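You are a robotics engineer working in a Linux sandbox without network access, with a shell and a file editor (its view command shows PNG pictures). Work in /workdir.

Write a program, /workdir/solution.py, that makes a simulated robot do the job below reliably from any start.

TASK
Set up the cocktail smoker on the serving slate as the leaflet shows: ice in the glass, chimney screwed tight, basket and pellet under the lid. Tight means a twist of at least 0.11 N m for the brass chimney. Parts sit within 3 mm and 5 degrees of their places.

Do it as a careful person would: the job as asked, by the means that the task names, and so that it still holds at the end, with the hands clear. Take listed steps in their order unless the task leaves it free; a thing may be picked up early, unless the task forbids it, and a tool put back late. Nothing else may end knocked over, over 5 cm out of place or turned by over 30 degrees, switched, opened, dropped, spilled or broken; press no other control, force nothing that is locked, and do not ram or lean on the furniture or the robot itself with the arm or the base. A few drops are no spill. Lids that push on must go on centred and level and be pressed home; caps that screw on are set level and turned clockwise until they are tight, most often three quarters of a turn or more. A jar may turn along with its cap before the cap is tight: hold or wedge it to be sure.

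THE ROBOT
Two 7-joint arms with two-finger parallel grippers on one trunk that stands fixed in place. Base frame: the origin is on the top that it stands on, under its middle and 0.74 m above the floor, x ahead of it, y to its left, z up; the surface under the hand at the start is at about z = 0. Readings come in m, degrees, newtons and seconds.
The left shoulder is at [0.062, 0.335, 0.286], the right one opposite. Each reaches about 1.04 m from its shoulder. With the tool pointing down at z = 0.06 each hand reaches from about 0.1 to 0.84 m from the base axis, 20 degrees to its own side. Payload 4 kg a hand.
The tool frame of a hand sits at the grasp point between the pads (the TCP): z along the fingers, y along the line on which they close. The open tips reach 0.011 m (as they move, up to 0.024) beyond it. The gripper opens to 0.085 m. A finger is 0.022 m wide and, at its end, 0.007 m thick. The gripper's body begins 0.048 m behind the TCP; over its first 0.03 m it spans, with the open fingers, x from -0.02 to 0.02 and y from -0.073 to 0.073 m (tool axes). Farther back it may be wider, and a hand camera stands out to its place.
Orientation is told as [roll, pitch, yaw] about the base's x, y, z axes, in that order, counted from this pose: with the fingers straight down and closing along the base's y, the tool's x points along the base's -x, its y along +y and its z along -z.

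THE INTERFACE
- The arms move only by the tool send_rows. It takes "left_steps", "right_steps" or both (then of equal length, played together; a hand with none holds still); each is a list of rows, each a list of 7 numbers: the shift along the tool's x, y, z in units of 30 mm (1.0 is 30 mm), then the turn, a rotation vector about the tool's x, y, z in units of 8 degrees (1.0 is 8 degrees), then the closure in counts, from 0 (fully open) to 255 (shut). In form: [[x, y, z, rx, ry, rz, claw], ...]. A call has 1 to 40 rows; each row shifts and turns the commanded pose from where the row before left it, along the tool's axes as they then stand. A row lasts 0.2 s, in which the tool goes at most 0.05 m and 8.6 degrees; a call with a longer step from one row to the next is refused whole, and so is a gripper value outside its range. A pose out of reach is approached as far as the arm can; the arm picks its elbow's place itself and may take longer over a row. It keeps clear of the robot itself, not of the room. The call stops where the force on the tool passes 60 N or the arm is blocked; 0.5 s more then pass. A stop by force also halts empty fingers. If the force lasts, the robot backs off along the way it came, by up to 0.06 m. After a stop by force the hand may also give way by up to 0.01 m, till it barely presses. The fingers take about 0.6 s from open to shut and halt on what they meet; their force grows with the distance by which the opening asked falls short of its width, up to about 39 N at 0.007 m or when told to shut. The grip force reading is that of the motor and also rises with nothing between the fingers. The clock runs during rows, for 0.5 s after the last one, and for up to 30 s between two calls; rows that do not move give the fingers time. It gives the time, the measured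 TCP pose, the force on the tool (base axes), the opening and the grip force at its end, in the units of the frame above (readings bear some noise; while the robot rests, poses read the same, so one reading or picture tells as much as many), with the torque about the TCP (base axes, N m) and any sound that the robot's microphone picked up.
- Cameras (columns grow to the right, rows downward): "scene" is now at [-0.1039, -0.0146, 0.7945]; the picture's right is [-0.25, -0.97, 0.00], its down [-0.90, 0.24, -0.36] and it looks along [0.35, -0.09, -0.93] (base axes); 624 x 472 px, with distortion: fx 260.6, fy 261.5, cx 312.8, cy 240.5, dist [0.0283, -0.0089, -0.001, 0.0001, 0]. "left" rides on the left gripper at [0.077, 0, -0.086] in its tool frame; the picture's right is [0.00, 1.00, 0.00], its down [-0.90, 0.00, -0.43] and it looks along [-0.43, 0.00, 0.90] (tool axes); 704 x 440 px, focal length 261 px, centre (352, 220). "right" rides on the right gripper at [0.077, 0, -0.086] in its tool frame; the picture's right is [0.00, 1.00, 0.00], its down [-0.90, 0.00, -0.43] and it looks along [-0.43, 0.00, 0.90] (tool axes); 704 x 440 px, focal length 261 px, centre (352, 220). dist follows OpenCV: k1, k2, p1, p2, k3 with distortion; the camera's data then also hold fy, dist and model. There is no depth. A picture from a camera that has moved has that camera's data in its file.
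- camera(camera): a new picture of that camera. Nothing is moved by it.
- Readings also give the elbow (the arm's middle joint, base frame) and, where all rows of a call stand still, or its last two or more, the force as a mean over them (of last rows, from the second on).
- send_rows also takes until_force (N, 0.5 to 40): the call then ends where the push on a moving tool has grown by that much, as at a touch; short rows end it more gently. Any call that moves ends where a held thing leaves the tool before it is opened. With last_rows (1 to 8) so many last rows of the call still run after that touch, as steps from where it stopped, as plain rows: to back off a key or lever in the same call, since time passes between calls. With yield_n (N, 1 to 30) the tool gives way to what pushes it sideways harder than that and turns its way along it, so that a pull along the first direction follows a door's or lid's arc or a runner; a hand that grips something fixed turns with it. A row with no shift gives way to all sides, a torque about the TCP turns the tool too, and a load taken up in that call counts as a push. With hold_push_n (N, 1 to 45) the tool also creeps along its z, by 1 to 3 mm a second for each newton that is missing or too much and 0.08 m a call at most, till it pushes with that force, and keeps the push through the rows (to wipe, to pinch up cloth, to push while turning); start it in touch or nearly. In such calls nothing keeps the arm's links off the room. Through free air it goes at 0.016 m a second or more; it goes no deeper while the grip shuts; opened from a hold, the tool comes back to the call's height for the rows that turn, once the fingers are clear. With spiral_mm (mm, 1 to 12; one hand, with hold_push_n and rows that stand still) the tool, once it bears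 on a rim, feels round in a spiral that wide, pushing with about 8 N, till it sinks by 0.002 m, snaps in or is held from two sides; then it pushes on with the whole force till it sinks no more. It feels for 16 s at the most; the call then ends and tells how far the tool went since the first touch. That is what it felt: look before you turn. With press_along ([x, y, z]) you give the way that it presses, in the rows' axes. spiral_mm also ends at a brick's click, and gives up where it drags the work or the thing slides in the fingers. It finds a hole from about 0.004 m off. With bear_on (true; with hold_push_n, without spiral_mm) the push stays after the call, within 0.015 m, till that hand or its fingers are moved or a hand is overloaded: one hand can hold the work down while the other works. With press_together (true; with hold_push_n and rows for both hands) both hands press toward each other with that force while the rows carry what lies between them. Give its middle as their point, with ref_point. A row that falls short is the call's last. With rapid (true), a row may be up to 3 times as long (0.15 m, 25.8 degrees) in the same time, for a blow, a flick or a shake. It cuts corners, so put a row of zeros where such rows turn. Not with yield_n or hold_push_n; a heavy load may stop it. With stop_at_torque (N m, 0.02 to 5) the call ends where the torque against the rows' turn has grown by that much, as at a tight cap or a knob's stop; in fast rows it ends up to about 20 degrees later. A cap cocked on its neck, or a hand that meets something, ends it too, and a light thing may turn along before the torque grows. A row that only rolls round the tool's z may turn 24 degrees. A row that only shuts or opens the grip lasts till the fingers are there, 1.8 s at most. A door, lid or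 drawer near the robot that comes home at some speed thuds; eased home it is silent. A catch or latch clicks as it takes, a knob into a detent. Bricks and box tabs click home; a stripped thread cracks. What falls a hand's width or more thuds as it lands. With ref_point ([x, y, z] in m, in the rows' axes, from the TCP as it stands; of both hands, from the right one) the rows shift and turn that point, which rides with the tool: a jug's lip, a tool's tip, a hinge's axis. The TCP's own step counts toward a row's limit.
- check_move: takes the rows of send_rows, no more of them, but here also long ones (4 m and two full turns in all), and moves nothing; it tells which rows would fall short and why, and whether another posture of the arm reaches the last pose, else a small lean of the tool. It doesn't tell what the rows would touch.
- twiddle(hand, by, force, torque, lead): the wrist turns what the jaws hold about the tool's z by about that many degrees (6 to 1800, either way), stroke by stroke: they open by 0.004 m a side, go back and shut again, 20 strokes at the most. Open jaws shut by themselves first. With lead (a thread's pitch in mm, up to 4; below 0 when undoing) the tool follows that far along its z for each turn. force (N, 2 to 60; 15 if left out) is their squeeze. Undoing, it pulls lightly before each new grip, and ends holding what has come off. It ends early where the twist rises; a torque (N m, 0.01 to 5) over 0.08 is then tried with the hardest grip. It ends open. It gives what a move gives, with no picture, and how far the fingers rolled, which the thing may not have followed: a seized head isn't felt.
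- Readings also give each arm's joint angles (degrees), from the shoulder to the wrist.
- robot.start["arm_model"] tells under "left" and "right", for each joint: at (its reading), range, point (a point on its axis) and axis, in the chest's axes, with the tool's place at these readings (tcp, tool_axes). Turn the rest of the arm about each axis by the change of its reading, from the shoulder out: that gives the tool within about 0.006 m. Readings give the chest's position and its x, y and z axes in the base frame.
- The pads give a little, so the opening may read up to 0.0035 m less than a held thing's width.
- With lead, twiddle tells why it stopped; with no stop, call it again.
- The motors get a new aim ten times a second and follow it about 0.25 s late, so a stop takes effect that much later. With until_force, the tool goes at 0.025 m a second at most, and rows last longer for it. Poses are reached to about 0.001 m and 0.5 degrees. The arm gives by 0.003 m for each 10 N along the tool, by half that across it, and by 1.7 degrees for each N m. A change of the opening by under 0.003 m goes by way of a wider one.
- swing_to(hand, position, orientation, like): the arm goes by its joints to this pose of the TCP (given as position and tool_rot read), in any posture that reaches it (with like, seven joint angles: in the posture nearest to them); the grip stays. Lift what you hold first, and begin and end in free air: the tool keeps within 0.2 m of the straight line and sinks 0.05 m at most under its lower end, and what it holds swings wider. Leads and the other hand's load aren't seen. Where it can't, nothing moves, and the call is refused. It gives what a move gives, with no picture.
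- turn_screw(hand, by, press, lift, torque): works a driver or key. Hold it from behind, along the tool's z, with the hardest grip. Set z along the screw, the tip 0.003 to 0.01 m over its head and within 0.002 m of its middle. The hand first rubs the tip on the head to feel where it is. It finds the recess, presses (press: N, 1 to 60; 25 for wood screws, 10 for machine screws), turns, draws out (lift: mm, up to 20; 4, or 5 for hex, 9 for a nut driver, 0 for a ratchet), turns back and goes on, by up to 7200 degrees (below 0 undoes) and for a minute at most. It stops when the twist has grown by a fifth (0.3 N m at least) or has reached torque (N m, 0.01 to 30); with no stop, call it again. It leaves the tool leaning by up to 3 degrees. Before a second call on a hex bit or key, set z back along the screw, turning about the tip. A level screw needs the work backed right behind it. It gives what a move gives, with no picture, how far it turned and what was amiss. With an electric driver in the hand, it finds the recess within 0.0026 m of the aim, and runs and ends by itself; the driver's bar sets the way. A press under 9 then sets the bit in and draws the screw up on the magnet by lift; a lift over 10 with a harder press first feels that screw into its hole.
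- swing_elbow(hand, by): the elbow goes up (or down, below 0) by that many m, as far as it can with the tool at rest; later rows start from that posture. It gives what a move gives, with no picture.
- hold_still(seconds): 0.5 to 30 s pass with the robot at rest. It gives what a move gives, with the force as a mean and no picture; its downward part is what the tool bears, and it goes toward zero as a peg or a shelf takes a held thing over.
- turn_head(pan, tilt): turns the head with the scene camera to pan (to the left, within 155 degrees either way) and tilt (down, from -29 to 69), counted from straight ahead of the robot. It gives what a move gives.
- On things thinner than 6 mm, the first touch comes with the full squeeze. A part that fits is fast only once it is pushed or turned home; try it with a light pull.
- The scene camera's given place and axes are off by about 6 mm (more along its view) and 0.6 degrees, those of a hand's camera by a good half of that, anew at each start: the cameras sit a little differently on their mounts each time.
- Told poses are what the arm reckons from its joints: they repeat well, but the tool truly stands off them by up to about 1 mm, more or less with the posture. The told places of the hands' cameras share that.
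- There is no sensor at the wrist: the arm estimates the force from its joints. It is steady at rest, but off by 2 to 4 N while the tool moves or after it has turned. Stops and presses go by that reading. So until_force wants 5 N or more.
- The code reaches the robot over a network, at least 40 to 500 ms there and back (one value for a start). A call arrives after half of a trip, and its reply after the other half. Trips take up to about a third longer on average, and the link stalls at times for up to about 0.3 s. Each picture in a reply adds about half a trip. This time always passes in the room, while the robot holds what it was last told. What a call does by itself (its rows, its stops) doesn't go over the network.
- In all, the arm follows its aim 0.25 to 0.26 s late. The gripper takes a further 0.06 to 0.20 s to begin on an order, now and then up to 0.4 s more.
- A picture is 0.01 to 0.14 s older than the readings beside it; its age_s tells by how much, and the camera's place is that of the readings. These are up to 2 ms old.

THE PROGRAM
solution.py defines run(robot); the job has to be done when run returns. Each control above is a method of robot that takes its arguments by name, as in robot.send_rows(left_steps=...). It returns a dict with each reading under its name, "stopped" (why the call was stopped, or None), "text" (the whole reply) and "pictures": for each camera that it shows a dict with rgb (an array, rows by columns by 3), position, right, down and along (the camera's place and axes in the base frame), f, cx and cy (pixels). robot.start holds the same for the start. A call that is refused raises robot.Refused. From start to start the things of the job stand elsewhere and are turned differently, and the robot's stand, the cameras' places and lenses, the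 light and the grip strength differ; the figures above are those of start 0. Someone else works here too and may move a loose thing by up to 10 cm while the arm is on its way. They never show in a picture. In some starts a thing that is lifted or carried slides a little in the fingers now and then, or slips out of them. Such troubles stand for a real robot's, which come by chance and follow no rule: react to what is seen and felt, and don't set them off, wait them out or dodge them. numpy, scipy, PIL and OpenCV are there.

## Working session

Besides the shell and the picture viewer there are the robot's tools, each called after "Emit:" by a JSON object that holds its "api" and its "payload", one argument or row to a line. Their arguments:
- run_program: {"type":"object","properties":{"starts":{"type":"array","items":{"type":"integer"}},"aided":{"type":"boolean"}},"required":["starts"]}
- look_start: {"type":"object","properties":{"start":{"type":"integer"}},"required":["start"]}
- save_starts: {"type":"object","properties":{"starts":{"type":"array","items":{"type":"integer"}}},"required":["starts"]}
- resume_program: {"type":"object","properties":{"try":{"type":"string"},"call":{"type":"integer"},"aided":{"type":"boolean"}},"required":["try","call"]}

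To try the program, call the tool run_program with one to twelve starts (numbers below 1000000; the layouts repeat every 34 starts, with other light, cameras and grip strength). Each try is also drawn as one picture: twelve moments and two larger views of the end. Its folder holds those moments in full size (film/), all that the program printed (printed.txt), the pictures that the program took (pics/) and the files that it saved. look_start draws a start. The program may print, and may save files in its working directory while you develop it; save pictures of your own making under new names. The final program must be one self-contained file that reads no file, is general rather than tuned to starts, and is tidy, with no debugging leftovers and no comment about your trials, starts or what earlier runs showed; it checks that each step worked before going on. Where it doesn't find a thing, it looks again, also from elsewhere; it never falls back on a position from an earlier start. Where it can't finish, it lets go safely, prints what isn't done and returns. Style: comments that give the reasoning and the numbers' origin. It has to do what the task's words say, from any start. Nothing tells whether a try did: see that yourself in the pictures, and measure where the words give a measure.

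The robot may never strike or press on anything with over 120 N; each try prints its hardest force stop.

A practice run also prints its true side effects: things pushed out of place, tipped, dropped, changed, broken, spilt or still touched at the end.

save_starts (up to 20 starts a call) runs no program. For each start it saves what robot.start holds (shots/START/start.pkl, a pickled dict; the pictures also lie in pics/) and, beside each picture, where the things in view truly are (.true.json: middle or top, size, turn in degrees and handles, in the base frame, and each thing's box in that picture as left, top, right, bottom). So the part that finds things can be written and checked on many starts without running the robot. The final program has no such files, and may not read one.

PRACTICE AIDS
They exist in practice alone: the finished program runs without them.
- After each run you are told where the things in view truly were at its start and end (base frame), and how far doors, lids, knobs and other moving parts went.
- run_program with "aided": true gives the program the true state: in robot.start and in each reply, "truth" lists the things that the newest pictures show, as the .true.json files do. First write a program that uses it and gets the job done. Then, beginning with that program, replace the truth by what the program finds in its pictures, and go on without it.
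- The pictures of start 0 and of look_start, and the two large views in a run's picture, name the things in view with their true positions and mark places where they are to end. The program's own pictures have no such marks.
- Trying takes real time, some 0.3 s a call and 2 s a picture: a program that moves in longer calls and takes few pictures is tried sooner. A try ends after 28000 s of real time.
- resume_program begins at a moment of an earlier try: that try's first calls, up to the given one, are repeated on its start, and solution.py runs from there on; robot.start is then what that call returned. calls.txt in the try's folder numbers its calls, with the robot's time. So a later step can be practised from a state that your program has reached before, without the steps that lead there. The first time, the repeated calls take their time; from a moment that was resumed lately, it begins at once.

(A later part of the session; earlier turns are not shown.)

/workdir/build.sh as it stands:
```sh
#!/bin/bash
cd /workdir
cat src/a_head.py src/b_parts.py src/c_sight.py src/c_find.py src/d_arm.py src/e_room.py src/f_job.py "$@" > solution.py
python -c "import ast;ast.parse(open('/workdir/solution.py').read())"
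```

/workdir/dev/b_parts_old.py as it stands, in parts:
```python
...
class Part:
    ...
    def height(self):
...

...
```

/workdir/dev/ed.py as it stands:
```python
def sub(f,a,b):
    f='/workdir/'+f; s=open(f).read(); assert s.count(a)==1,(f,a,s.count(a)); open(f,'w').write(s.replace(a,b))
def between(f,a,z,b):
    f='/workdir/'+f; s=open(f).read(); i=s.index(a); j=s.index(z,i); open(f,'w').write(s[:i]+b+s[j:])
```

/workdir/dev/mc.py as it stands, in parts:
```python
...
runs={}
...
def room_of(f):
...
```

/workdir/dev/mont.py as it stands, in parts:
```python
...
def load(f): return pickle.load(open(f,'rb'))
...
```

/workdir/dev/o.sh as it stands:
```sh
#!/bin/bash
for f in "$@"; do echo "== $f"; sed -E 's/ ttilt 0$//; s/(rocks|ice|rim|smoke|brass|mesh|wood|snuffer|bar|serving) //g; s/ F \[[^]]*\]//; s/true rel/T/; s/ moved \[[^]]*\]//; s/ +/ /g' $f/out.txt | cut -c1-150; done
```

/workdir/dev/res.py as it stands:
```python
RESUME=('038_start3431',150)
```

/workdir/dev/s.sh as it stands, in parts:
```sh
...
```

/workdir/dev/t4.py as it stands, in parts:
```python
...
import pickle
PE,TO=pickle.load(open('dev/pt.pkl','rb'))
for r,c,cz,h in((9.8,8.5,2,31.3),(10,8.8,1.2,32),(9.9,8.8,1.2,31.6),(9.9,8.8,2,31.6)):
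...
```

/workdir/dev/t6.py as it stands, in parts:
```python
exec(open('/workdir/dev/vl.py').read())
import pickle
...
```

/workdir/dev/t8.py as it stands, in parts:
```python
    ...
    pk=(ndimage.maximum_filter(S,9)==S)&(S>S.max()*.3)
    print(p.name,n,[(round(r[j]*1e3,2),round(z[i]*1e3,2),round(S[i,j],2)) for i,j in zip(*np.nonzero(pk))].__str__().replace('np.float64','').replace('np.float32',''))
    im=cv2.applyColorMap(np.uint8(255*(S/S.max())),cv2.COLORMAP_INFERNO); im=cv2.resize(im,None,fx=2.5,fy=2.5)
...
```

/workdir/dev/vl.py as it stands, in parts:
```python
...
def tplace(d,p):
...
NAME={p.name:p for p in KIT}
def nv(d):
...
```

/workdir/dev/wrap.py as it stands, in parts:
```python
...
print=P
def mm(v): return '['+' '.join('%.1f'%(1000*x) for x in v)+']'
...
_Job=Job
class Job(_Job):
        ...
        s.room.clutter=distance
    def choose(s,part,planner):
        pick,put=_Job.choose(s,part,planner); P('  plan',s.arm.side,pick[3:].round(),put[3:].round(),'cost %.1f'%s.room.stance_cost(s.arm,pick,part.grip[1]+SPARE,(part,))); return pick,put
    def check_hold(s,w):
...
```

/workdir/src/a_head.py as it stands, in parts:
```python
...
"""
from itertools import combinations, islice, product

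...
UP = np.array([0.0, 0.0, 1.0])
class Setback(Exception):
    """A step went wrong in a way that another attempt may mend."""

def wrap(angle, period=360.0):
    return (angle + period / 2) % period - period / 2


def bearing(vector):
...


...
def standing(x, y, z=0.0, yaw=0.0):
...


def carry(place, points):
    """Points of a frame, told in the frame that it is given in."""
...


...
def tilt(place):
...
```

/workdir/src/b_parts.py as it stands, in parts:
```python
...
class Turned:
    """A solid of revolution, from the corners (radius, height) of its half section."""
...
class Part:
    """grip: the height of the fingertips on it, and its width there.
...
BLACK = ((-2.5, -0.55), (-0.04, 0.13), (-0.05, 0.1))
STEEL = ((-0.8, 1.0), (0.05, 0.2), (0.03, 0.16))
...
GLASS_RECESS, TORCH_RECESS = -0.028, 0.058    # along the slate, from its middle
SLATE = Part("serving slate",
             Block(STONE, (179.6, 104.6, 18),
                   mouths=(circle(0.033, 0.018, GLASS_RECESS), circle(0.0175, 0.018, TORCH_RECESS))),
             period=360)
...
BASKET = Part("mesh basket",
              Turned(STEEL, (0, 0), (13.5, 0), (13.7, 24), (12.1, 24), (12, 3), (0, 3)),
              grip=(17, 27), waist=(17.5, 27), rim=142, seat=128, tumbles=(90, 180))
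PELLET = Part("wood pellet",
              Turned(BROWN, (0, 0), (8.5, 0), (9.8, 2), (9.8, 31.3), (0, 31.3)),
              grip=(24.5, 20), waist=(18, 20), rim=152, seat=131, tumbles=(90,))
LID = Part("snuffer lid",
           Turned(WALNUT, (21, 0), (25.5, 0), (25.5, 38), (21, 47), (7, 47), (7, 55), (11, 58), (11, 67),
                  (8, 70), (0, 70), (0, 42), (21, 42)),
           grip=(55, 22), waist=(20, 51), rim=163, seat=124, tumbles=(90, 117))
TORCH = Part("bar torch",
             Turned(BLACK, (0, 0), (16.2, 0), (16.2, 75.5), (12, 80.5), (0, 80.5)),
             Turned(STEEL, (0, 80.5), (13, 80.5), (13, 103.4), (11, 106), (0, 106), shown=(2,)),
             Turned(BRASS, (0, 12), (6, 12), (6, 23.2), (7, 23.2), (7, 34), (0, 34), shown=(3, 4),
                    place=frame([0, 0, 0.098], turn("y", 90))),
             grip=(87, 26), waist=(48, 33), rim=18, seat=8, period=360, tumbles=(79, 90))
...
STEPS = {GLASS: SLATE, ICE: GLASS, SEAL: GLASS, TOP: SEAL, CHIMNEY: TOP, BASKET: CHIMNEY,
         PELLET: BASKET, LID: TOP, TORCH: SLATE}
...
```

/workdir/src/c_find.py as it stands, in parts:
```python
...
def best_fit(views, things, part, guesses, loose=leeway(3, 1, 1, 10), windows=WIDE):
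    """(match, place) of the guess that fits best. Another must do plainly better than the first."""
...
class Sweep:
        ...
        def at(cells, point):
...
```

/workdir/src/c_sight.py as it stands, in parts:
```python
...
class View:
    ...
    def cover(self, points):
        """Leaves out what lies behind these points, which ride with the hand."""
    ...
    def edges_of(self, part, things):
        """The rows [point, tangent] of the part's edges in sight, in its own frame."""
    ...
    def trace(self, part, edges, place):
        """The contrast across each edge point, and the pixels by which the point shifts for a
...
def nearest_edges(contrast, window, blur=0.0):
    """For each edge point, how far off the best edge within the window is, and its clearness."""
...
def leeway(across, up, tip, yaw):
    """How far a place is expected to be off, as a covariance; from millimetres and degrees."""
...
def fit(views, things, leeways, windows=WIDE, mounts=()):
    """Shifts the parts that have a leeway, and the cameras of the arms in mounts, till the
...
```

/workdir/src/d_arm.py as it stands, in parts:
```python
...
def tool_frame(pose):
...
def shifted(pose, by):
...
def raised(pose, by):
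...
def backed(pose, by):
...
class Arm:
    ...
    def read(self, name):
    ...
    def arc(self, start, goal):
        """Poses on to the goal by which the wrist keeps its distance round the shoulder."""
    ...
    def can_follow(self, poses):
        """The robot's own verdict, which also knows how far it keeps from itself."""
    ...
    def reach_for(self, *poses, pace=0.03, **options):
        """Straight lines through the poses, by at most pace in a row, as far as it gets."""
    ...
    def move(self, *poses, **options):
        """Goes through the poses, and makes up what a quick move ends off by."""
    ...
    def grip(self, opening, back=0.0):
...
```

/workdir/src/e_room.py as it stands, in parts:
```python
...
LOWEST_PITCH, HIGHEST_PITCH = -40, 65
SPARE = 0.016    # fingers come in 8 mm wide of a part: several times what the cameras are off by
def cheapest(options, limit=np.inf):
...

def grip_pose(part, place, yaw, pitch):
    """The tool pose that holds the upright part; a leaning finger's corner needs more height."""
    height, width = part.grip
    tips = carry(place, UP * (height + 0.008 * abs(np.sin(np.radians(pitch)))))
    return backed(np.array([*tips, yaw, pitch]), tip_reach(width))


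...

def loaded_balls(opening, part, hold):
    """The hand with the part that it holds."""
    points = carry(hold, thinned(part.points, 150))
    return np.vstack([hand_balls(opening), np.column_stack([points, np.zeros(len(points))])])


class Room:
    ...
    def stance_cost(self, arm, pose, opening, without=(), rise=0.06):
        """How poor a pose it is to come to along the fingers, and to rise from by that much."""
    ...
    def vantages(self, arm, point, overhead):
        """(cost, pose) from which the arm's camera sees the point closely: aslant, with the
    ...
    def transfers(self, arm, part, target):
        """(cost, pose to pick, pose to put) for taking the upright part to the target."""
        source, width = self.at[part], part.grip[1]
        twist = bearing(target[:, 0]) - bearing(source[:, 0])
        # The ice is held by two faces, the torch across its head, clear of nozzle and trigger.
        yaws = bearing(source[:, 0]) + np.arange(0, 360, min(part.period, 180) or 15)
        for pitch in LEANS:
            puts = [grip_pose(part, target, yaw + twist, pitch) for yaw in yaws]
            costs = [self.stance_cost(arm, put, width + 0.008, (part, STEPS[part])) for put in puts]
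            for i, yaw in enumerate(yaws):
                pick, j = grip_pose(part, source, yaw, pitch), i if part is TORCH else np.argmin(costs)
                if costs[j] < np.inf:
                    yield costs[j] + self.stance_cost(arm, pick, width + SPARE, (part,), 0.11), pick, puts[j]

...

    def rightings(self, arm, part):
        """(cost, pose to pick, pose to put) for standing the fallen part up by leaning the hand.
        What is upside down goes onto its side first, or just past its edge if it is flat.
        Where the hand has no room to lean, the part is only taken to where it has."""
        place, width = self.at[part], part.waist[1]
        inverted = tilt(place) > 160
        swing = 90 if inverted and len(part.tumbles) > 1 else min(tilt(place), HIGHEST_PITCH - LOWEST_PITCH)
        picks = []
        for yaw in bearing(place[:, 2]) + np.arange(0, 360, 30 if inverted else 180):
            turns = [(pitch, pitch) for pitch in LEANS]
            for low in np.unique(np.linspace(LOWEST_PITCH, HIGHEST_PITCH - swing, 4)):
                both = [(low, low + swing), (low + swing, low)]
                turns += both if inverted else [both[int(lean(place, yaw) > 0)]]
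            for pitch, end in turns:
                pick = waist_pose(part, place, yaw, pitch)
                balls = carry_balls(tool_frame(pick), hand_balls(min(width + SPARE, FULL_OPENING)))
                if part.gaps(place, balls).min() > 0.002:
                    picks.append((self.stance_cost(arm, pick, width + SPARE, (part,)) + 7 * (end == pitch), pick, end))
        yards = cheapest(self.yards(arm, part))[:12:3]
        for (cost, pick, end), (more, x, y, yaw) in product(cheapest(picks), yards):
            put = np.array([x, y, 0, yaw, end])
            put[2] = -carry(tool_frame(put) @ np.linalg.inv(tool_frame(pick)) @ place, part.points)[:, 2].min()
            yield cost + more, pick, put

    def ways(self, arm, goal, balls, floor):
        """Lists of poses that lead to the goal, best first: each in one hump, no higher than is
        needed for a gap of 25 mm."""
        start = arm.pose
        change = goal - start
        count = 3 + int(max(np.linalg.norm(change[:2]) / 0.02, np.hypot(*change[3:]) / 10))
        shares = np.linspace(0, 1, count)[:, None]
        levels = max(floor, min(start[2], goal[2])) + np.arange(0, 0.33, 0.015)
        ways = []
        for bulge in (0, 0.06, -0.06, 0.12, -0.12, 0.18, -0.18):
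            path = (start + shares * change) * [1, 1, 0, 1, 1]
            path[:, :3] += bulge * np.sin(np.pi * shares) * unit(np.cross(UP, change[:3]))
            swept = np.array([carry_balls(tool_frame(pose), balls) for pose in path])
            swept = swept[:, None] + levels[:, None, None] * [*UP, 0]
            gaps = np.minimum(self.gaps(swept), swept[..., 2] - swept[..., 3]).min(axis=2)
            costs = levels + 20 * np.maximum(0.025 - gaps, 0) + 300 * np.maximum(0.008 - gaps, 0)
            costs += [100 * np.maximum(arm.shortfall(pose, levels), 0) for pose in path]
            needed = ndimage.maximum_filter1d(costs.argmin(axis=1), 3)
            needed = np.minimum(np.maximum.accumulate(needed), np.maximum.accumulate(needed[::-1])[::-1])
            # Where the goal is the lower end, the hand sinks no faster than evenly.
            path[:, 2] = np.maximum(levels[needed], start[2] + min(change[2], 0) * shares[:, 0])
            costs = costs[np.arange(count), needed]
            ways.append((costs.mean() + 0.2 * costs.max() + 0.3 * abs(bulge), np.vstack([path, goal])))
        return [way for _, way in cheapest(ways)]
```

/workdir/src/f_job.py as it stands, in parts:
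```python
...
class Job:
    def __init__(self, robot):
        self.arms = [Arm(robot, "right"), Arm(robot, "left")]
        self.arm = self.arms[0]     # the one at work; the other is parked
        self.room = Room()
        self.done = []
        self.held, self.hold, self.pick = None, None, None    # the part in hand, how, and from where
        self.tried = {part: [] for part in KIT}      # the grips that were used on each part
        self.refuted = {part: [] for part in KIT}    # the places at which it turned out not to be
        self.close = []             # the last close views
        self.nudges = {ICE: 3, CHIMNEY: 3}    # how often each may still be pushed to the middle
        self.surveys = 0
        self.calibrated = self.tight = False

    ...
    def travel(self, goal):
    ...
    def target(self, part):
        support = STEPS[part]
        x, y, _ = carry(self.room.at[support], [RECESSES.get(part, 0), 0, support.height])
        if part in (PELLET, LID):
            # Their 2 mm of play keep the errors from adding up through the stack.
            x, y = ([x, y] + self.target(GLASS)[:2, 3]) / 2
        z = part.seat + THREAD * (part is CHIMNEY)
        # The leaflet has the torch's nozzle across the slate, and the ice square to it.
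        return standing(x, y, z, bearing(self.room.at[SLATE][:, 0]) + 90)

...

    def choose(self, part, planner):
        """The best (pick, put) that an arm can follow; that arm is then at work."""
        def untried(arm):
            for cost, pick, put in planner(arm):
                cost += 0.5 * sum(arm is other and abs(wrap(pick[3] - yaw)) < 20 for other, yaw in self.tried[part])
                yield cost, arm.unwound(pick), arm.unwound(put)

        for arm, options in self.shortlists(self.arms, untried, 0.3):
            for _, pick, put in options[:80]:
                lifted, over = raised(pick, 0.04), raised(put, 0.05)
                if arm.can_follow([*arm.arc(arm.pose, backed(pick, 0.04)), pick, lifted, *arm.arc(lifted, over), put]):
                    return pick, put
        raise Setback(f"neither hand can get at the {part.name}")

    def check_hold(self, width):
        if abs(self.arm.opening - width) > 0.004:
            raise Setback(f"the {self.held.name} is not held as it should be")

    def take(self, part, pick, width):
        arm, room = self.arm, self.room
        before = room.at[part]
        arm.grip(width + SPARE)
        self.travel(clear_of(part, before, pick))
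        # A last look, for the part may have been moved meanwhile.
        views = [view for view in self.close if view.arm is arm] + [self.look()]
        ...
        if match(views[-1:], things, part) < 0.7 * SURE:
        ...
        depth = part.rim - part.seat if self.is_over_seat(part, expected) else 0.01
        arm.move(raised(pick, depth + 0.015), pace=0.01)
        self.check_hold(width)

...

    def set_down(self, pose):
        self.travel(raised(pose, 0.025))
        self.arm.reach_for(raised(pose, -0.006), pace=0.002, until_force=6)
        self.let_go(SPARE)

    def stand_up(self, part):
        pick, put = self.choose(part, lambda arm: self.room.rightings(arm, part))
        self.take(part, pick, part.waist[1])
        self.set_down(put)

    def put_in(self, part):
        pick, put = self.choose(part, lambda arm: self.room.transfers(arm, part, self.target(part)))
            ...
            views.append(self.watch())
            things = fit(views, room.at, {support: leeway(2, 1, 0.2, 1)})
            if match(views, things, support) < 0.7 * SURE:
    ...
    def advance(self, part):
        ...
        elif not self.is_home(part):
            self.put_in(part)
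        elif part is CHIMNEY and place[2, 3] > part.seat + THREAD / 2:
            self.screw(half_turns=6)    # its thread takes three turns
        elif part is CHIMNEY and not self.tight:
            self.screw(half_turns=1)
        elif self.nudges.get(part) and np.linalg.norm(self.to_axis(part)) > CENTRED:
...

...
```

View /workdir/dev/v.png

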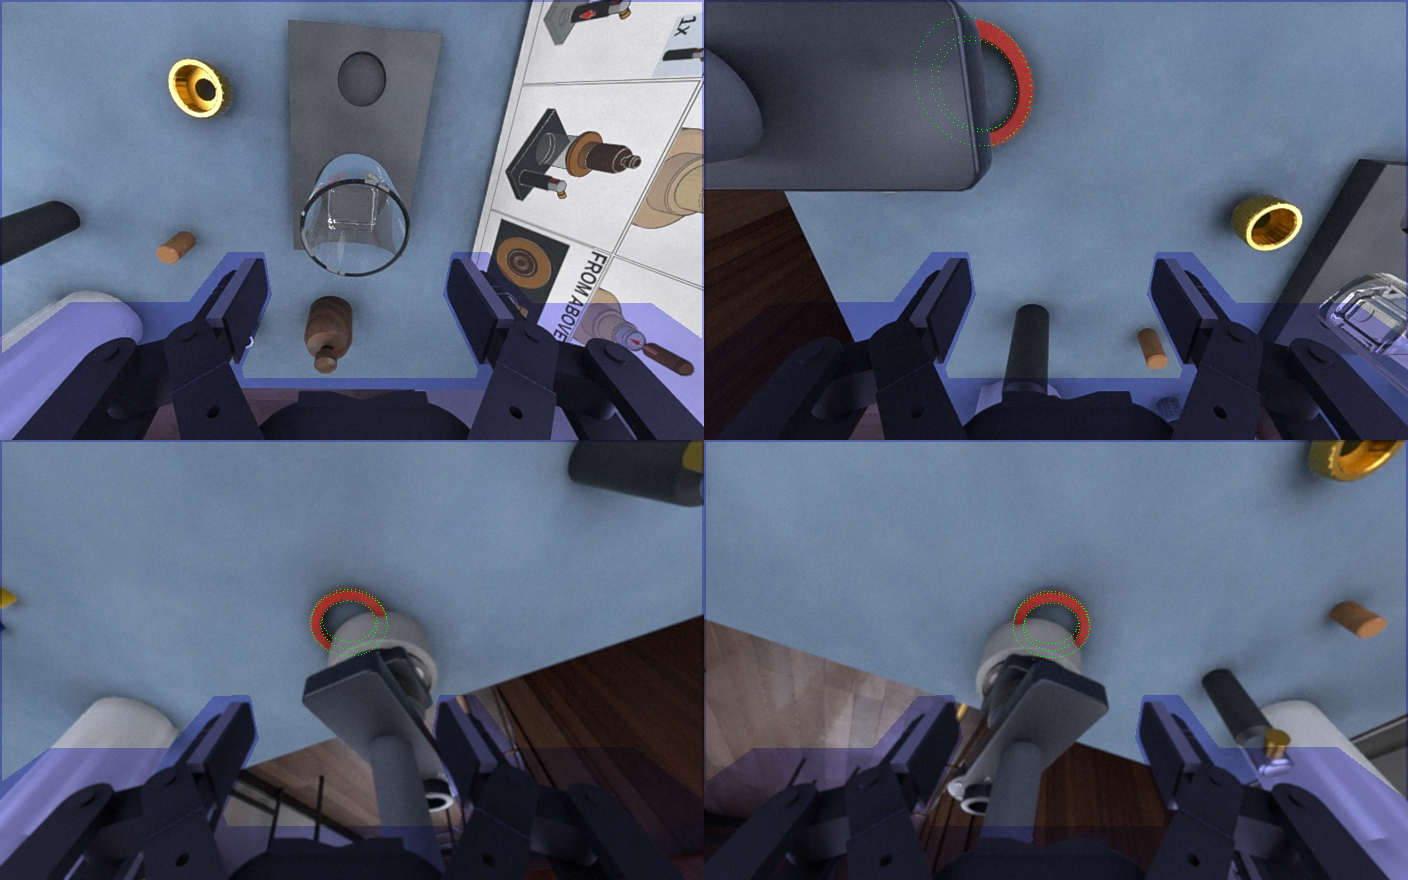

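```bash
cd /workdir/dev && python - <<'E'
from ed import *
f='src/e_room.py'
sub(f,'''def grip_pose(part''','''def grip_yaws(part, place):
    """The ice is held by two faces, the torch across its head, clear of nozzle and trigger."""
    return bearing(place[:, 0]) + np.arange(0, 360, min(part.period, 180) or 15)


def grip_pose(part''')
sub(f,'''        twist = bearing(target[:, 0]) - bearing(source[:, 0])
        # The ice is held by two faces, the torch across its head, clear of nozzle and trigger.
        yaws = bearing(source[:, 0]) + np.arange(0, 360, min(part.period, 180) or 15)
''','''        yaws, twist = grip_yaws(part, source), bearing(target[:, 0]) - bearing(source[:, 0])
''')
sub(f,'''    def rightings(self''','''    def to_yards(self, arm, part, picks):
        """(cost, pose to pick, pose to put) from (cost, pose to pick, pitch to end with)."""
        yards = cheapest(self.yards(arm, part))[:12:3]
        for (cost, pick, end), (more, x, y, yaw) in product(cheapest(picks), yards):
            put, hold = np.array([x, y, 0, yaw, end]), np.linalg.inv(tool_frame(pick)) @ self.at[part]
            yield cost + more, pick, raised(put, -carry(tool_frame(put) @ hold, part.points)[:, 2].min())

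    def removals(self, arm, part):
        """(cost, pose to pick, pose to put) for drawing the upright part out of a corner: the
        hand leans as far as it must, and hardly lifts it."""
        place, picks = self.at[part], []
        for yaw, pitch in product(grip_yaws(part, place), range(LOWEST_PITCH, HIGHEST_PITCH, 10)):
            pick = grip_pose(part, place, yaw, pitch)
            picks.append((self.stance_cost(arm, pick, part.grip[1] + SPARE, (part,), 0.025), pick, pitch))
        return self.to_yards(arm, part, picks)

    def rightings(self''')
between(f,'''        yards = cheapest(self.yards(arm, part))[:12:3]
        for (cost, pick, end), (more, x, y, yaw) in product(cheapest(picks), yards):
            put = np''','''
    def ways(''','''        return self.to_yards(arm, part, picks)
''')
E
cd /workdir; export OMP_NUM_THREADS=1; cat > dev/mc2.py <<'E'
import sys; sys.argv=['x']; __name__='x'
exec(open('/workdir/dev/mc.py').read())
C=[o for n in'01' for o in pickle.load(open('dev/mc%s.pkl'%n,'rb')) if o[-1]>8]+[(31,'rim seal',standing(.0495,.0048),0,0)]
for k,n,pl,g,c in C:
    J=room_of(runs[k]); room=J.room; p=NAME[n]
    for o in STEPS:
        if o is p: break
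        room.at[o]=J.target(o)
    room.at[p]=pl
    c=min([99]+[o[0] for arm in arms for o in room.transfers(arm,p,J.target(p))])
    r=cheapest([(*o,arm.side) for arm in arms for o in room.removals(arm,p)])[:1]
    v=min([99]+[o[0] for arm in arms for o in room.vantages(arm,carry(pl,UP*p.height),False)])
    print(k,n,mm(pl[:2,3]),'gap %.0f cost %.1f look %.1f'%(1000*g,c,v),[(round(o[0],1),o[1][3:].round(),mm(o[2][:2]),o[3]) for o in r])
E
python dev/mc2.py | sed 's/np.float64//;s/array//'
```

```text
15 bar torch [55.8 -20.1] gap 141 cost 26.4 look 1.3 [((22.0), ([299.,  60.]), '[120.0 -180.0]', 'left')]
16 rim seal [49.6 24.6] gap 124 cost 18.9 look 2.8 [((10.8), ([30., 60.]), '[120.0 120.0]', 'right')]
20 bar torch [31.9 -66.5] gap 158 cost 17.0 look 0.8 [((19.3), ([-173.,  -30.]), '[120.0 -180.0]', 'left')]
28 bar torch [192.5 -457.7] gap 25 cost 99.0 look 1.5 [((7.6), ([106., -10.]), '[300.0 -420.0]', 'right')]
30 ice block [496.3 166.2] gap 7 cost 13.8 look 2.6 [((30.3), ([67.,  0.]), '[240.0 120.0]', 'right')]
30 ice block [510.4 172.0] gap 12 cost 14.9 look 3.2 [((20.0), ([67.,  0.]), '[240.0 120.0]', 'right')]
4 mesh basket [80.5 -5.3] gap 118 cost 14.9 look 2.2 [((8.3), ([168., -30.]), '[120.0 120.0]', 'right')]
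20 bar torch [26.4 -24.2] gap 168 cost 61.9 look 1.6 [((63.2), ([-173.,  -10.]), '[120.0 120.0]', 'right')]
21 rocks glass [60.5 12.5] gap 74 cost 8.3 look 1.4 [((8.8), ([42., 50.]), '[120.0 120.0]', 'right')]
21 bar torch [511.0 -260.4] gap 5 cost 27.6 look 1.4 [((16.4), ([115.,  50.]), '[420.0 -300.0]', 'right')]
22 rim seal [66.1 -2.8] gap 90 cost 17.6 look 2.3 [((7.3), ([180., -40.]), '[120.0 120.0]', 'right')]
24 bar torch [67.8 45.7] gap 150 cost 15.9 look 0.8 [((10.0), ([24., 60.]), '[120.0 120.0]', 'right')]
26 wood pellet [66.1 26.2] gap 48 cost 25.0 look 2.1 [((18.9), ([47., 60.]), '[120.0 120.0]', 'right')]
27 ice block [552.4 76.4] gap 14 cost 20.6 look 2.9 [((23.9), ([206.,  40.]), '[240.0 0.0]', 'left')]
27 ice block [556.5 90.0] gap 4 cost 21.9 look 2.9 [((25.5), ([206.,  30.]), '[240.0 0.0]', 'left')]
28 bar torch [160.1 -467.4] gap 7 cost 99.0 look 1.5 [((7.9), ([106., -20.]), '[300.0 -420.0]', 'right')]
30 ice block [476.5 176.8] gap 11 cost 17.1 look 1.7 [((24.1), ([157.,  20.]), '[240.0 120.0]', 'right')]
30 ice block [499.1 176.5] gap 17 cost 8.8 look 2.9 [((13.9), ([67.,  0.]), '[240.0 120.0]', 'right')]
30 brass chimney [22.2 2.2] gap 44 cost 60.0 look 2.9 [((52.9), ([ 4., 60.]), '[120.0 120.0]', 'right')]
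31 rim seal [49.5 4.8] gap 0 cost 40.5 look 2.9 [((8.5), ([ 0., 50.]), '[120.0 120.0]', 'right')]
```

```bash
cd /workdir/dev && python - <<'E'
from ed import *
f='src/e_room.py'
sub(f,'''            picks.append((self.stance_cost(arm, pick, part.grip[1] + SPARE, (part,), 0.025), pick, pitch))
''','''            cost = max(self.stance_cost(arm, pose, part.grip[1] + SPARE, (part,), 0.025)
                       for pose in (pick, drawn_back(pick)))
            picks.append((cost, pick, pitch))
''')
sub(f,'''def loaded_balls(''','''def drawn_back(pick):
    """Lifted by 25 mm and pulled level toward the side that the hand leans to."""
    return raised(shifted(pick, -0.1 * tool_frame(pick)[:3, 2] * [1, 1, 0]), 0.025)


def loaded_balls(''')
sub('src/a_head.py','''def wrap(''','''class Cornered(Setback):
    """No grip that would do for the step can be reached."""


def wrap(''')
f='src/f_job.py'
sub(f,'raise Setback(f"neither hand can get at','raise Cornered(f"neither hand can get at')
sub(f,'''    def put_in(self, part):''','''    def draw_out(self, part):
        pick, put = self.choose(part, lambda arm: self.room.removals(arm, part))
        self.take(part, pick, part.grip[1])
        self.arm.move(drawn_back(self.pick), pace=0.01)
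        self.set_down(put)

    def put_in(self, part):''')
sub(f,'''            self.put_in(part)
        elif''','''            try:
                self.put_in(part)
            except Cornered:
                self.draw_out(part)
        elif''')
E
cd /workdir; ./build.sh dev/wrap.py dev/res.py
```

```text
(no output)
```

Emit:
{"api": "resume_program", "payload": {
  "try": "037_start3431",
  "call": 165,
  "aided": true
}}

```text
start 3431: the program ran to its end; ended at 581 s after 255 calls; force stops 0; side effects: sm seal is still touched; picture: runs/041_start3431/film.png
truly, at the start (base frame, m): serving slate middle [0.362, -0.131, 0.009], turned 86.0 degrees; rocks glass middle [0.206, 0.178, 0.042], turned 162.0 degrees; ice block middle [0.231, 0.023, 0.018], turned 155.0 degrees; rim seal middle [0.102, -0.073, 0.006], turned 134.0 degrees; smoke top middle [0.425, 0.045, 0.018], turned -90.0 degrees; mesh basket middle [0.234, -0.333, 0.012], turned -79.0 degrees; wood pellet middle [0.191, -0.216, 0.016], turned -168.0 degrees; snuffer lid middle [0.335, -0.315, 0.035], turned 34.0 degrees; bar torch middle [0.082, -0.185, 0.054], turned 48.0 degrees; brass chimney middle [0.249, -0.08, 0.014], turned 151.0 degrees; smoker leaflet middle [0.579, -0.075, 0.133], turned -90.0 degrees; ice dish middle [0.33, 0.105, 0.005], turned -90.0 degrees; button plate middle [0.425, 0.28, 0.014], turned -90.0 degrees; plate rest middle [0.425, 0.28, 0.006], turned -90.0 degrees; thumb nut middle [0.34, 0.215, 0.01], turned -90.0 degrees; thumb nut middle [0.285, 0.215, 0.01], turned -90.0 degrees
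truly, at the end (base frame, m): serving slate middle [0.362, -0.131, 0.009], turned 86.0 degrees; rocks glass middle [0.361, -0.158, 0.05], turned 105.0 degrees; ice block middle [0.36, -0.159, 0.04], turned 87.0 degrees; rim seal middle [0.048, 0.006, 0.009], turned 137.0 degrees; smoke top middle [0.425, 0.045, 0.018], turned -90.0 degrees; mesh basket middle [0.234, -0.333, 0.012], turned -79.0 degrees; wood pellet middle [0.191, -0.216, 0.016], turned -168.0 degrees; snuffer lid middle [0.335, -0.315, 0.035], turned 34.0 degrees; bar torch middle [0.082, -0.185, 0.054], turned 48.0 degrees; brass chimney middle [0.249, -0.08, 0.014], turned 151.0 degrees; ice dish middle [0.33, 0.105, 0.005], turned -90.0 degrees; yellow button middle [0.223, 0.253, 0.007], turned -90.0 degrees; thumb nut middle [0.285, 0.215, 0.01], turned -90.0 degrees; blue button middle [0.215, 0.299, 0.007], turned -90.0 degrees; thumb nut middle [0.34, 0.215, 0.01], turned -90.0 degrees; brown button middle [0.223, 0.345, 0.007], turned -90.0 degrees
rim seal: the right hand stopped 20 mm short; looking again
rim seal: the right hand stopped 20 mm short; looking again
rim seal: the right hand stopped 20 mm short; looking again
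rim seal: the right hand stopped 20 mm short; looking again
The right hand could not be taken clear: the right hand stopped 20 mm 
Not done: rim seal, smoke top, brass chimney, mesh basket, wood pellet
cpu 21 pics 16
```

```bash
cd /workdir; cut -c1-170 runs/041_start3431/out.txt | sed -n 4,24p; python - <<'E'
import cv2,glob,numpy as np
fs=sorted(glob.glob('runs/041_start3431/pics/*.png'))[-2:]
a=cv2.imread('runs/041_start3431/film.png')[600:]
cv2.imwrite('dev/v.png',np.vstack([np.hstack([cv2.resize(cv2.imread(f),(640,400)) for f in fs]),a]))
E
```

```text
rim seal: the rim seal is not where it was; looking again
  chart rim seal q0.41 [49.5 4.7 -0.0] tilt 0 err[0.5 -0.3 -0.0] ttilt 0
  seen rim seal l v12 1 q0.35 [49.3 4.7 -0.0] tilt 0.3 err[0.3 -0.3 -0.0] ttilt 0
  plan right [360.  50.] [330.  50.] cost 13.1
  take rim seal v14 q0.32 moved [0.8 -0.2 0.0] err[1.1 -0.5 -0.0] ttilt 0
   #64 send_rows ['right hand out of reach, approached as far as the arm can: row 1 (row 1: the arm would meet the robo']
   #65 send_rows ['right hand out of reach, approached as far as the arm can: row 1 (row 1: the arm would meet the robo']
rim seal: the right hand stopped 20 mm short; looking again
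   #67 check_move ["(row 1: the arm would meet the robot's body; "]++++++
   #74 send_rows ['right hand out of reach, approached as far as the arm can: row 1 (row 1: the arm would meet the robo']
   #75 send_rows ['right hand out of reach, approached as far as the arm can: row 1 (row 1: the arm would meet the robo']
rim seal: the right hand stopped 20 mm short; looking again
   #77 check_move ["(row 1: the arm would meet the robot's body; "]++++++
   #84 send_rows ['right hand out of reach, approached as far as the arm can: row 1 (row 1: the arm would meet the robo']
   #85 send_rows ['right hand out of reach, approached as far as the arm can: row 1 (row 1: the arm would meet the robo']
rim seal: the right hand stopped 20 mm short; looking again
   #87 check_move ["(row 1: the arm would meet the robot's body; "]++++++
   #94 send_rows ['right hand out of reach, approached as far as the arm can: row 1 (row 1: the arm would meet the robo']
   #95 send_rows ['right hand out of reach, approached as far as the arm can: row 1 (row 1: the arm would meet the robo']
rim seal: the right hand stopped 20 mm short; looking again
   #97 check_move ["(row 1: the arm would meet the robot's body; "]++++++
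```

View /workdir/dev/v.png

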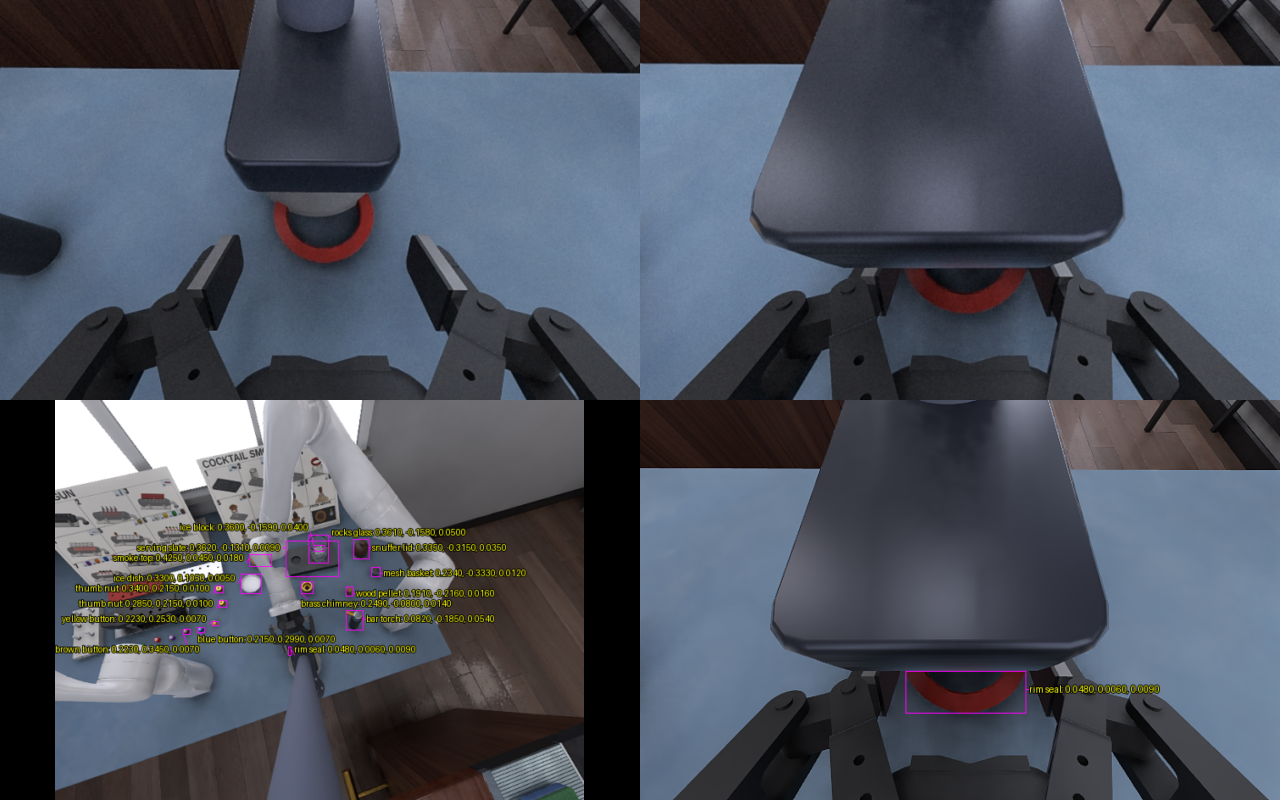

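```bash
cd /workdir/dev && python - <<'E'
from ed import *
f='src/e_room.py'
sub(f,'''    """Lifted by 25 mm and pulled level toward the side that the hand leans to."""
    return raised(shifted(pick, -0.1 * tool_frame(pick)[:3, 2] * [1, 1, 0]), 0.025)
''','''    """The way out of a corner: just off the table, toward the side that the hand leans to."""
    return raised(shifted(pick, -0.1 * tool_frame(pick)[:3, 2] * [1, 1, 0]), 0.01)
''')
sub(f,'''            cost = max(self.stance_cost(arm, pose, part.grip[1] + SPARE, (part,), 0.025)
                       for pose in (pick, drawn_back(pick)))
''','''            cost = max(self.stance_cost(arm, pose, part.grip[1] + SPARE, (part,), rise)
                       for pose, rise in ((pick, 0.005), (drawn_back(pick), 0.06)))
''')
sub('src/a_head.py','from itertools','from contextlib import suppress\nfrom itertools')
f='src/f_job.py'
sub(f,'''    def choose(self, part, planner):''','''    def choose(self, part, planner, cornered=False):''')
sub(f,'''                lifted, over = raised(pick, 0.04), raised(put, 0.05)
                if arm.can_follow([*arm.arc(arm.pose, backed(pick, 0.04)), pick, lifted, *arm.arc(lifted, over), put]):
''','''                out, over = drawn_back(pick) if cornered else raised(pick, 0.04), raised(put, 0.05)
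                if arm.can_follow([*arm.arc(arm.pose, backed(pick, 0.04)), pick, out, *arm.arc(out, over), put]):
''')
sub(f,'def take(self, part, pick, width):','def take(self, part, pick, width, cornered=False):')
sub(f,'arm.move(raised(pick, depth + 0.015), pace=0.01)','arm.move(drawn_back(pick) if cornered else raised(pick, depth + 0.015), pace=0.01)')
sub(f,'''        pick, put = self.choose(part, lambda arm: self.room.removals(arm, part))
        self.take(part, pick, part.grip[1])
        self.arm.move(drawn_back(self.pick), pace=0.01)
        self.set_down(put)
''','''        pick, put = self.choose(part, lambda arm: self.room.removals(arm, part), cornered=True)
        self.take(part, pick, part.grip[1], cornered=True)
        self.travel(raised(put, 0.025))
        self.set_down(put[2])
''')
sub(f,'''    def set_down(self, pose):
        self.travel(raised(pose, 0.025))
        self.arm.reach_for(raised(pose, -0.006), pace=0.002, until_force=6)
''','''    def set_down(self, height):
        """Lowers the part till it touches, which it should with the tool at that height."""
        self.arm.reach_for(raised(self.arm.pose, height - 0.006 - self.arm.pose[2]), pace=0.002, until_force=6)
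''')
sub(f,'''        self.take(part, pick, part.waist[1])
        self.set_down(put)
''','''        self.take(part, pick, part.waist[1])
        self.travel(raised(put, 0.025))
        self.set_down(put[2])
''')
sub(f,'''        arm = self.arm
        if self.held:
            arm.grip(0)    # fingers that have just lost their part are still on their way
        if self.held and arm.opening > 0.005:
            self.set_down(self.pick)
''','''        arm = self.arm
        if self.is_laden():
            with suppress(Setback):    # where the way back is barred, the part goes down on the spot
                self.travel(raised(self.pick, 0.025))
        if self.is_laden():
            self.set_down(self.pick[2])
''')
sub(f,'''    def check_hold(self, width):''','''    def is_laden(self):
        if self.held:
            self.arm.grip(0)    # fingers that have just lost their part are still on their way
        return self.held is not None and self.arm.opening > 0.005

    def check_hold(self, width):''')
sub('dev/wrap.py','''    def choose(s,part,planner):
        pick,put=_Job.choose(s,part,planner)''','''    def choose(s,part,planner,**k):
        pick,put=_Job.choose(s,part,planner,**k)''')
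E
cd /workdir; ./build.sh dev/wrap.py dev/res.py
```

```text
(no output)
```

Emit:
{"api": "resume_program", "payload": {
  "try": "037_start3431",
  "call": 165,
  "aided": true
}}

```text
start 3431: the program ran to its end; ended at 1255 s after 460 calls; force stops 0; side effects: none; picture: runs/042_start3431/film.png
truly, at the start (base frame, m): serving slate middle [0.362, -0.131, 0.009], turned 86.0 degrees; rocks glass middle [0.206, 0.178, 0.042], turned 162.0 degrees; ice block middle [0.231, 0.023, 0.018], turned 155.0 degrees; rim seal middle [0.102, -0.073, 0.006], turned 134.0 degrees; smoke top middle [0.425, 0.045, 0.018], turned -90.0 degrees; mesh basket middle [0.234, -0.333, 0.012], turned -79.0 degrees; wood pellet middle [0.191, -0.216, 0.016], turned -168.0 degrees; snuffer lid middle [0.335, -0.315, 0.035], turned 34.0 degrees; bar torch middle [0.082, -0.185, 0.054], turned 48.0 degrees; brass chimney middle [0.249, -0.08, 0.014], turned 151.0 degrees; smoker leaflet middle [0.579, -0.075, 0.133], turned -90.0 degrees; ice dish middle [0.33, 0.105, 0.005], turned -90.0 degrees; button plate middle [0.425, 0.28, 0.014], turned -90.0 degrees; plate rest middle [0.425, 0.28, 0.006], turned -90.0 degrees; thumb nut middle [0.34, 0.215, 0.01], turned -90.0 degrees; thumb nut middle [0.285, 0.215, 0.01], turned -90.0 degrees
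truly, at the end (base frame, m): serving slate middle [0.362, -0.131, 0.009], turned 86.0 degrees; rocks glass middle [0.362, -0.159, 0.05], turned 101.0 degrees; smoke top middle [0.361, -0.16, 0.106], turned 130.0 degrees; snuffer lid middle [0.36, -0.159, 0.159], turned 49.0 degrees; bar torch middle [0.357, -0.074, 0.062], turned 176.0 degrees; valve holder middle [0.32, 0.645, 0.009], turned -90.0 degrees
rim seal: the rim seal is not where it was; looking again
The smoker is set up.
cpu 51 pics 76
```

```bash
cd /workdir; dev/s.sh runs/042*; dev/o.sh runs/042* | sed -n 5,16p; grep -h -B1 -A1 'out of reach' runs/03[6-8]*/out.txt | cut -c1-140 | head -40
```

```text
== runs/042_start3431
seal: the seal is not where it was; looking again
 chart seal q0.42 [49.5 4.6 0.0] tilt 0 err[0.5 -0.4 0.0]
 seen seal l v12 1 q0.34 [49.2 4.9 0.0] tilt 0.3 err[0.2 -0.1 0.0]
 plan right [360. 50.] [330. 50.] cost 13.5
 take seal v14 q0.33 err[0.9 -0.5 0.1]
 seen seal r v16 3 q0.75 [110.5 126.8 -0.1] tilt 0.0 err[0.5 -1.2 -0.1]
 twists [0.21 0.3 0.19] g 22.7
 take torch v70 q0.37 err[-0.0 -0.4 -0.6] y-0.6
 seen torch l v74 1 q0.34 [365.2 -73.6 6.8] tilt 0.6 err[-0.6 1.0 -1.2] y1.3
 seen torch l v74 43 q0.34 [365.2 -73.6 6.8] tilt 0.6 err[-0.6 1.0 -1.2] y1.3
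glas 1.3/1.3 seal 0.0/1.3 top 1.0/1.3 chim 0.0/1.5 bask 1.4/2.9 pell 1.0/1.5 lid 1.4/0.1 torc 1.5/0.0
seal: the seal is not where it was; looking again
 chart seal q0.42 [49.5 4.6 0.0] tilt 0 err[0.5 -0.4 0.0]
 seen seal l v12 1 q0.34 [49.2 4.9 0.0] tilt 0.3 err[0.2 -0.1 0.0]
 plan right [360. 50.] [330. 50.] cost 13.5
 take seal v14 q0.33 err[0.9 -0.5 0.1]
 seen seal r v16 1 q0.74 [110.5 126.9 0.2] tilt 0.0 err[0.5 -1.1 0.2]
 seen seal r v16 3 q0.75 [110.5 126.8 -0.1] tilt 0.0 err[0.5 -1.2 -0.1]
 plan right [270. 0.] [206. 0.] cost 0.0
 take seal v18 q0.71 err[0.5 -1.3 -0.2]
 put_in glass v21 q0.60 err[0.3 -0.9 0.2]
 down [0.3 -0.2 -0.3] T[0.0 0.0] z0.0
 seen seal r v22 1 q0.80 [362.0 -159.0 84.9] tilt 0.3 err[1.0 -1.0 -0.1]
   #171 check_move ['(row 5: the arm would meet the other arm; sho']++++++
   #178 send_rows ['left hand out of reach, approached as far as the arm can: row 8 (row 8: the arm would meet the other']
  plan left [240. -10.] [113. -10.] cost 1.2
--
   #362 check_move ['(row 1: joint 4 at its end (1 is at the shoul']++++++
   #369 send_rows ['left hand out of reach, approached as far as the arm can: row 3 (row 3: joint 4 at its end (1 is at ']
  plan left [111.   5.] [106.   5.] cost 0.3
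--
   #416 check_move ['(row 3: joint 6 at its end (1 is at the shoul']++++++
   #423 send_rows ['left hand out of reach, approached as far as the arm can: row 13 (row 13: joint 6 at its end (1 is a']
  plan left [-49. -25.] [181. -25.] cost 2.6
```

```bash
cd /workdir; export OMP_NUM_THREADS=1; cat > dev/t7.py <<'E'
exec(open('/workdir/dev/vl.py').read())
import pickle
R=[]
for f in sorted(glob.glob('runs/03[678]*/log.pkl')):
    L=pickle.load(open(f,'rb'))
    for a,b in zip(L,L[1:]):
        if a['tag'].startswith('watch') and b['tag'].startswith('watch') and a['part'] in('mesh basket','wood pellet','snuffer lid'):
            V=[nv(a),nv(b)]
            for v in V: v.cover(carry(v.hp,v.held.points))
            s=STEPS[V[0].held]; at=V[1].at
            rel=lambda T:(carry(T[s],UP*s.height)-carry(T[SLATE],[GLASS_RECESS,0,.018]))[:2]
            t=rel({p:tplace(b,p) for p in(s,SLATE)})
            R.append([1000*np.linalg.norm(rel(T)-t) for T in(fit(V,at,{s:leeway(2,1,.2,1)}),fit(V,at,dict.fromkeys((s,SLATE),leeway(2,1,.2,1))),fit(V,at,{SLATE:leeway(1,.3,.1,.3),s:leeway(2,1,.2,1)}),at)])
print(len(R));print(np.percentile(R,[50,90,100],axis=0))
E
cat > dev/t8.py <<'E'
exec(open('/workdir/dev/vl.py').read())
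import pickle
PE,TO=pickle.load(open('dev/pt.pkl','rb'))
noz=TORCH.solids[2]
def mk(bs,hs,r=16.2,hr=13):
    return Part("bar torch",Turned(BLACK,(0,0),(r,0),(r,75.5),(12,80.5),(0,80.5),shown=bs),Turned(STEEL,(0,80.5),(hr,80.5),(hr,103.4),(11,106),(0,106),shown=hs),noz)
VS=[[nv(d) for d in D] for a,i,D in TO]
for args in((None,(2,)),((1,),(2,)),((1,),(3,)),((1,),(2,),16),((1,),(2,),16.5),((1,),(2,),16.2,12.7),((1,),(2,),16.2,13.3)):
  P=mk(*args); R=[]
  for V in VS:
    at=dict(V[1].at); pl=at.pop(TORCH)
    q,pl=best_fit(V,at,P,[pl],leeway(3,1,.5,10)); T={**at,P:pl}
    e=np.concatenate([nearest_edges(v.trace(P,v.edges_of(P,T),pl)[0],.8)[1] for v in V]).mean()
    R.append([q,e,(q/e)**2,tilt(pl)])
  print(args,np.percentile(R,[0,10,50,100],axis=0).T.round(2).tolist())
E
python dev/t7.py > dev/o7.txt & python dev/t8.py; wait; cat dev/o7.txt
```

```text
(None, (2,)) [[0.33, 0.41, 0.47, 0.58], [0.36, 0.46, 0.53, 0.66], [0.74, 0.76, 0.79, 0.83], [0.17, 0.24, 0.46, 1.2]]
((1,), (2,)) [[0.35, 0.42, 0.48, 0.59], [0.39, 0.47, 0.54, 0.66], [0.74, 0.76, 0.79, 0.82], [0.2, 0.3, 0.55, 1.32]]
((1,), (3,)) [[0.34, 0.41, 0.47, 0.6], [0.39, 0.46, 0.53, 0.68], [0.73, 0.76, 0.78, 0.82], [0.09, 0.16, 0.36, 1.36]]
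((1,), (2,), 16) [[0.36, 0.43, 0.49, 0.58], [0.41, 0.48, 0.55, 0.66], [0.74, 0.75, 0.78, 0.82], [0.2, 0.34, 0.6, 1.35]]
((1,), (2,), 16.5) [[0.35, 0.42, 0.46, 0.58], [0.39, 0.47, 0.52, 0.65], [0.74, 0.75, 0.79, 0.82], [0.22, 0.29, 0.58, 1.42]]
((1,), (2,), 16.2, 12.7) [[0.37, 0.43, 0.48, 0.6], [0.42, 0.49, 0.54, 0.67], [0.75, 0.76, 0.79, 0.84], [0.15, 0.23, 0.45, 1.1]]
((1,), (2,), 16.2, 13.3) [[0.33, 0.42, 0.47, 0.59], [0.37, 0.48, 0.54, 0.67], [0.73, 0.75, 0.78, 0.82], [0.11, 0.28, 0.54, 1.31]]
69
[[0.75 0.62 0.65 0.66]
 [1.82 1.11 1.07 1.21]
 [3.17 2.04 1.89 2.67]]
```

```bash
cd /workdir/dev && python - <<'E'
from ed import *
f='src/f_job.py'
sub(f,'things = fit(views, room.at, {support: leeway(2, 1, 0.2, 1)})','things = fit(views, room.at, dict.fromkeys((SLATE, support), leeway(2, 1, 0.2, 1)))')
sub(f,'''        if part in (PELLET, LID):
            # Their 2 mm of play keep the errors from adding up through the stack.
''','''        if part in (BASKET, PELLET, LID):
            # These have 1.3 to 2.6 mm of play, which keeps errors from adding up through the stack.
''')
sub('src/b_parts.py','''             Turned(BLACK, (0, 0), (16.2, 0), (16.2, 75.5), (12, 80.5), (0, 80.5)),
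             Turned(STEEL, (0, 80.5), (13, 80.5), (13, 103.4), (11, 106), (0, 106), shown=(2,)),
''','''             Turned(BLACK, (0, 0), (16, 0), (16, 75.5), (12, 80.5), (0, 80.5), shown=(1, 2)),
             Turned(STEEL, (0, 80.5), (12.7, 80.5), (12.7, 103.4), (11, 106), (0, 106), shown=(2,)),
''')
E
cd /workdir; ./build.sh dev/wrap.py
```

```text
(no output)
```

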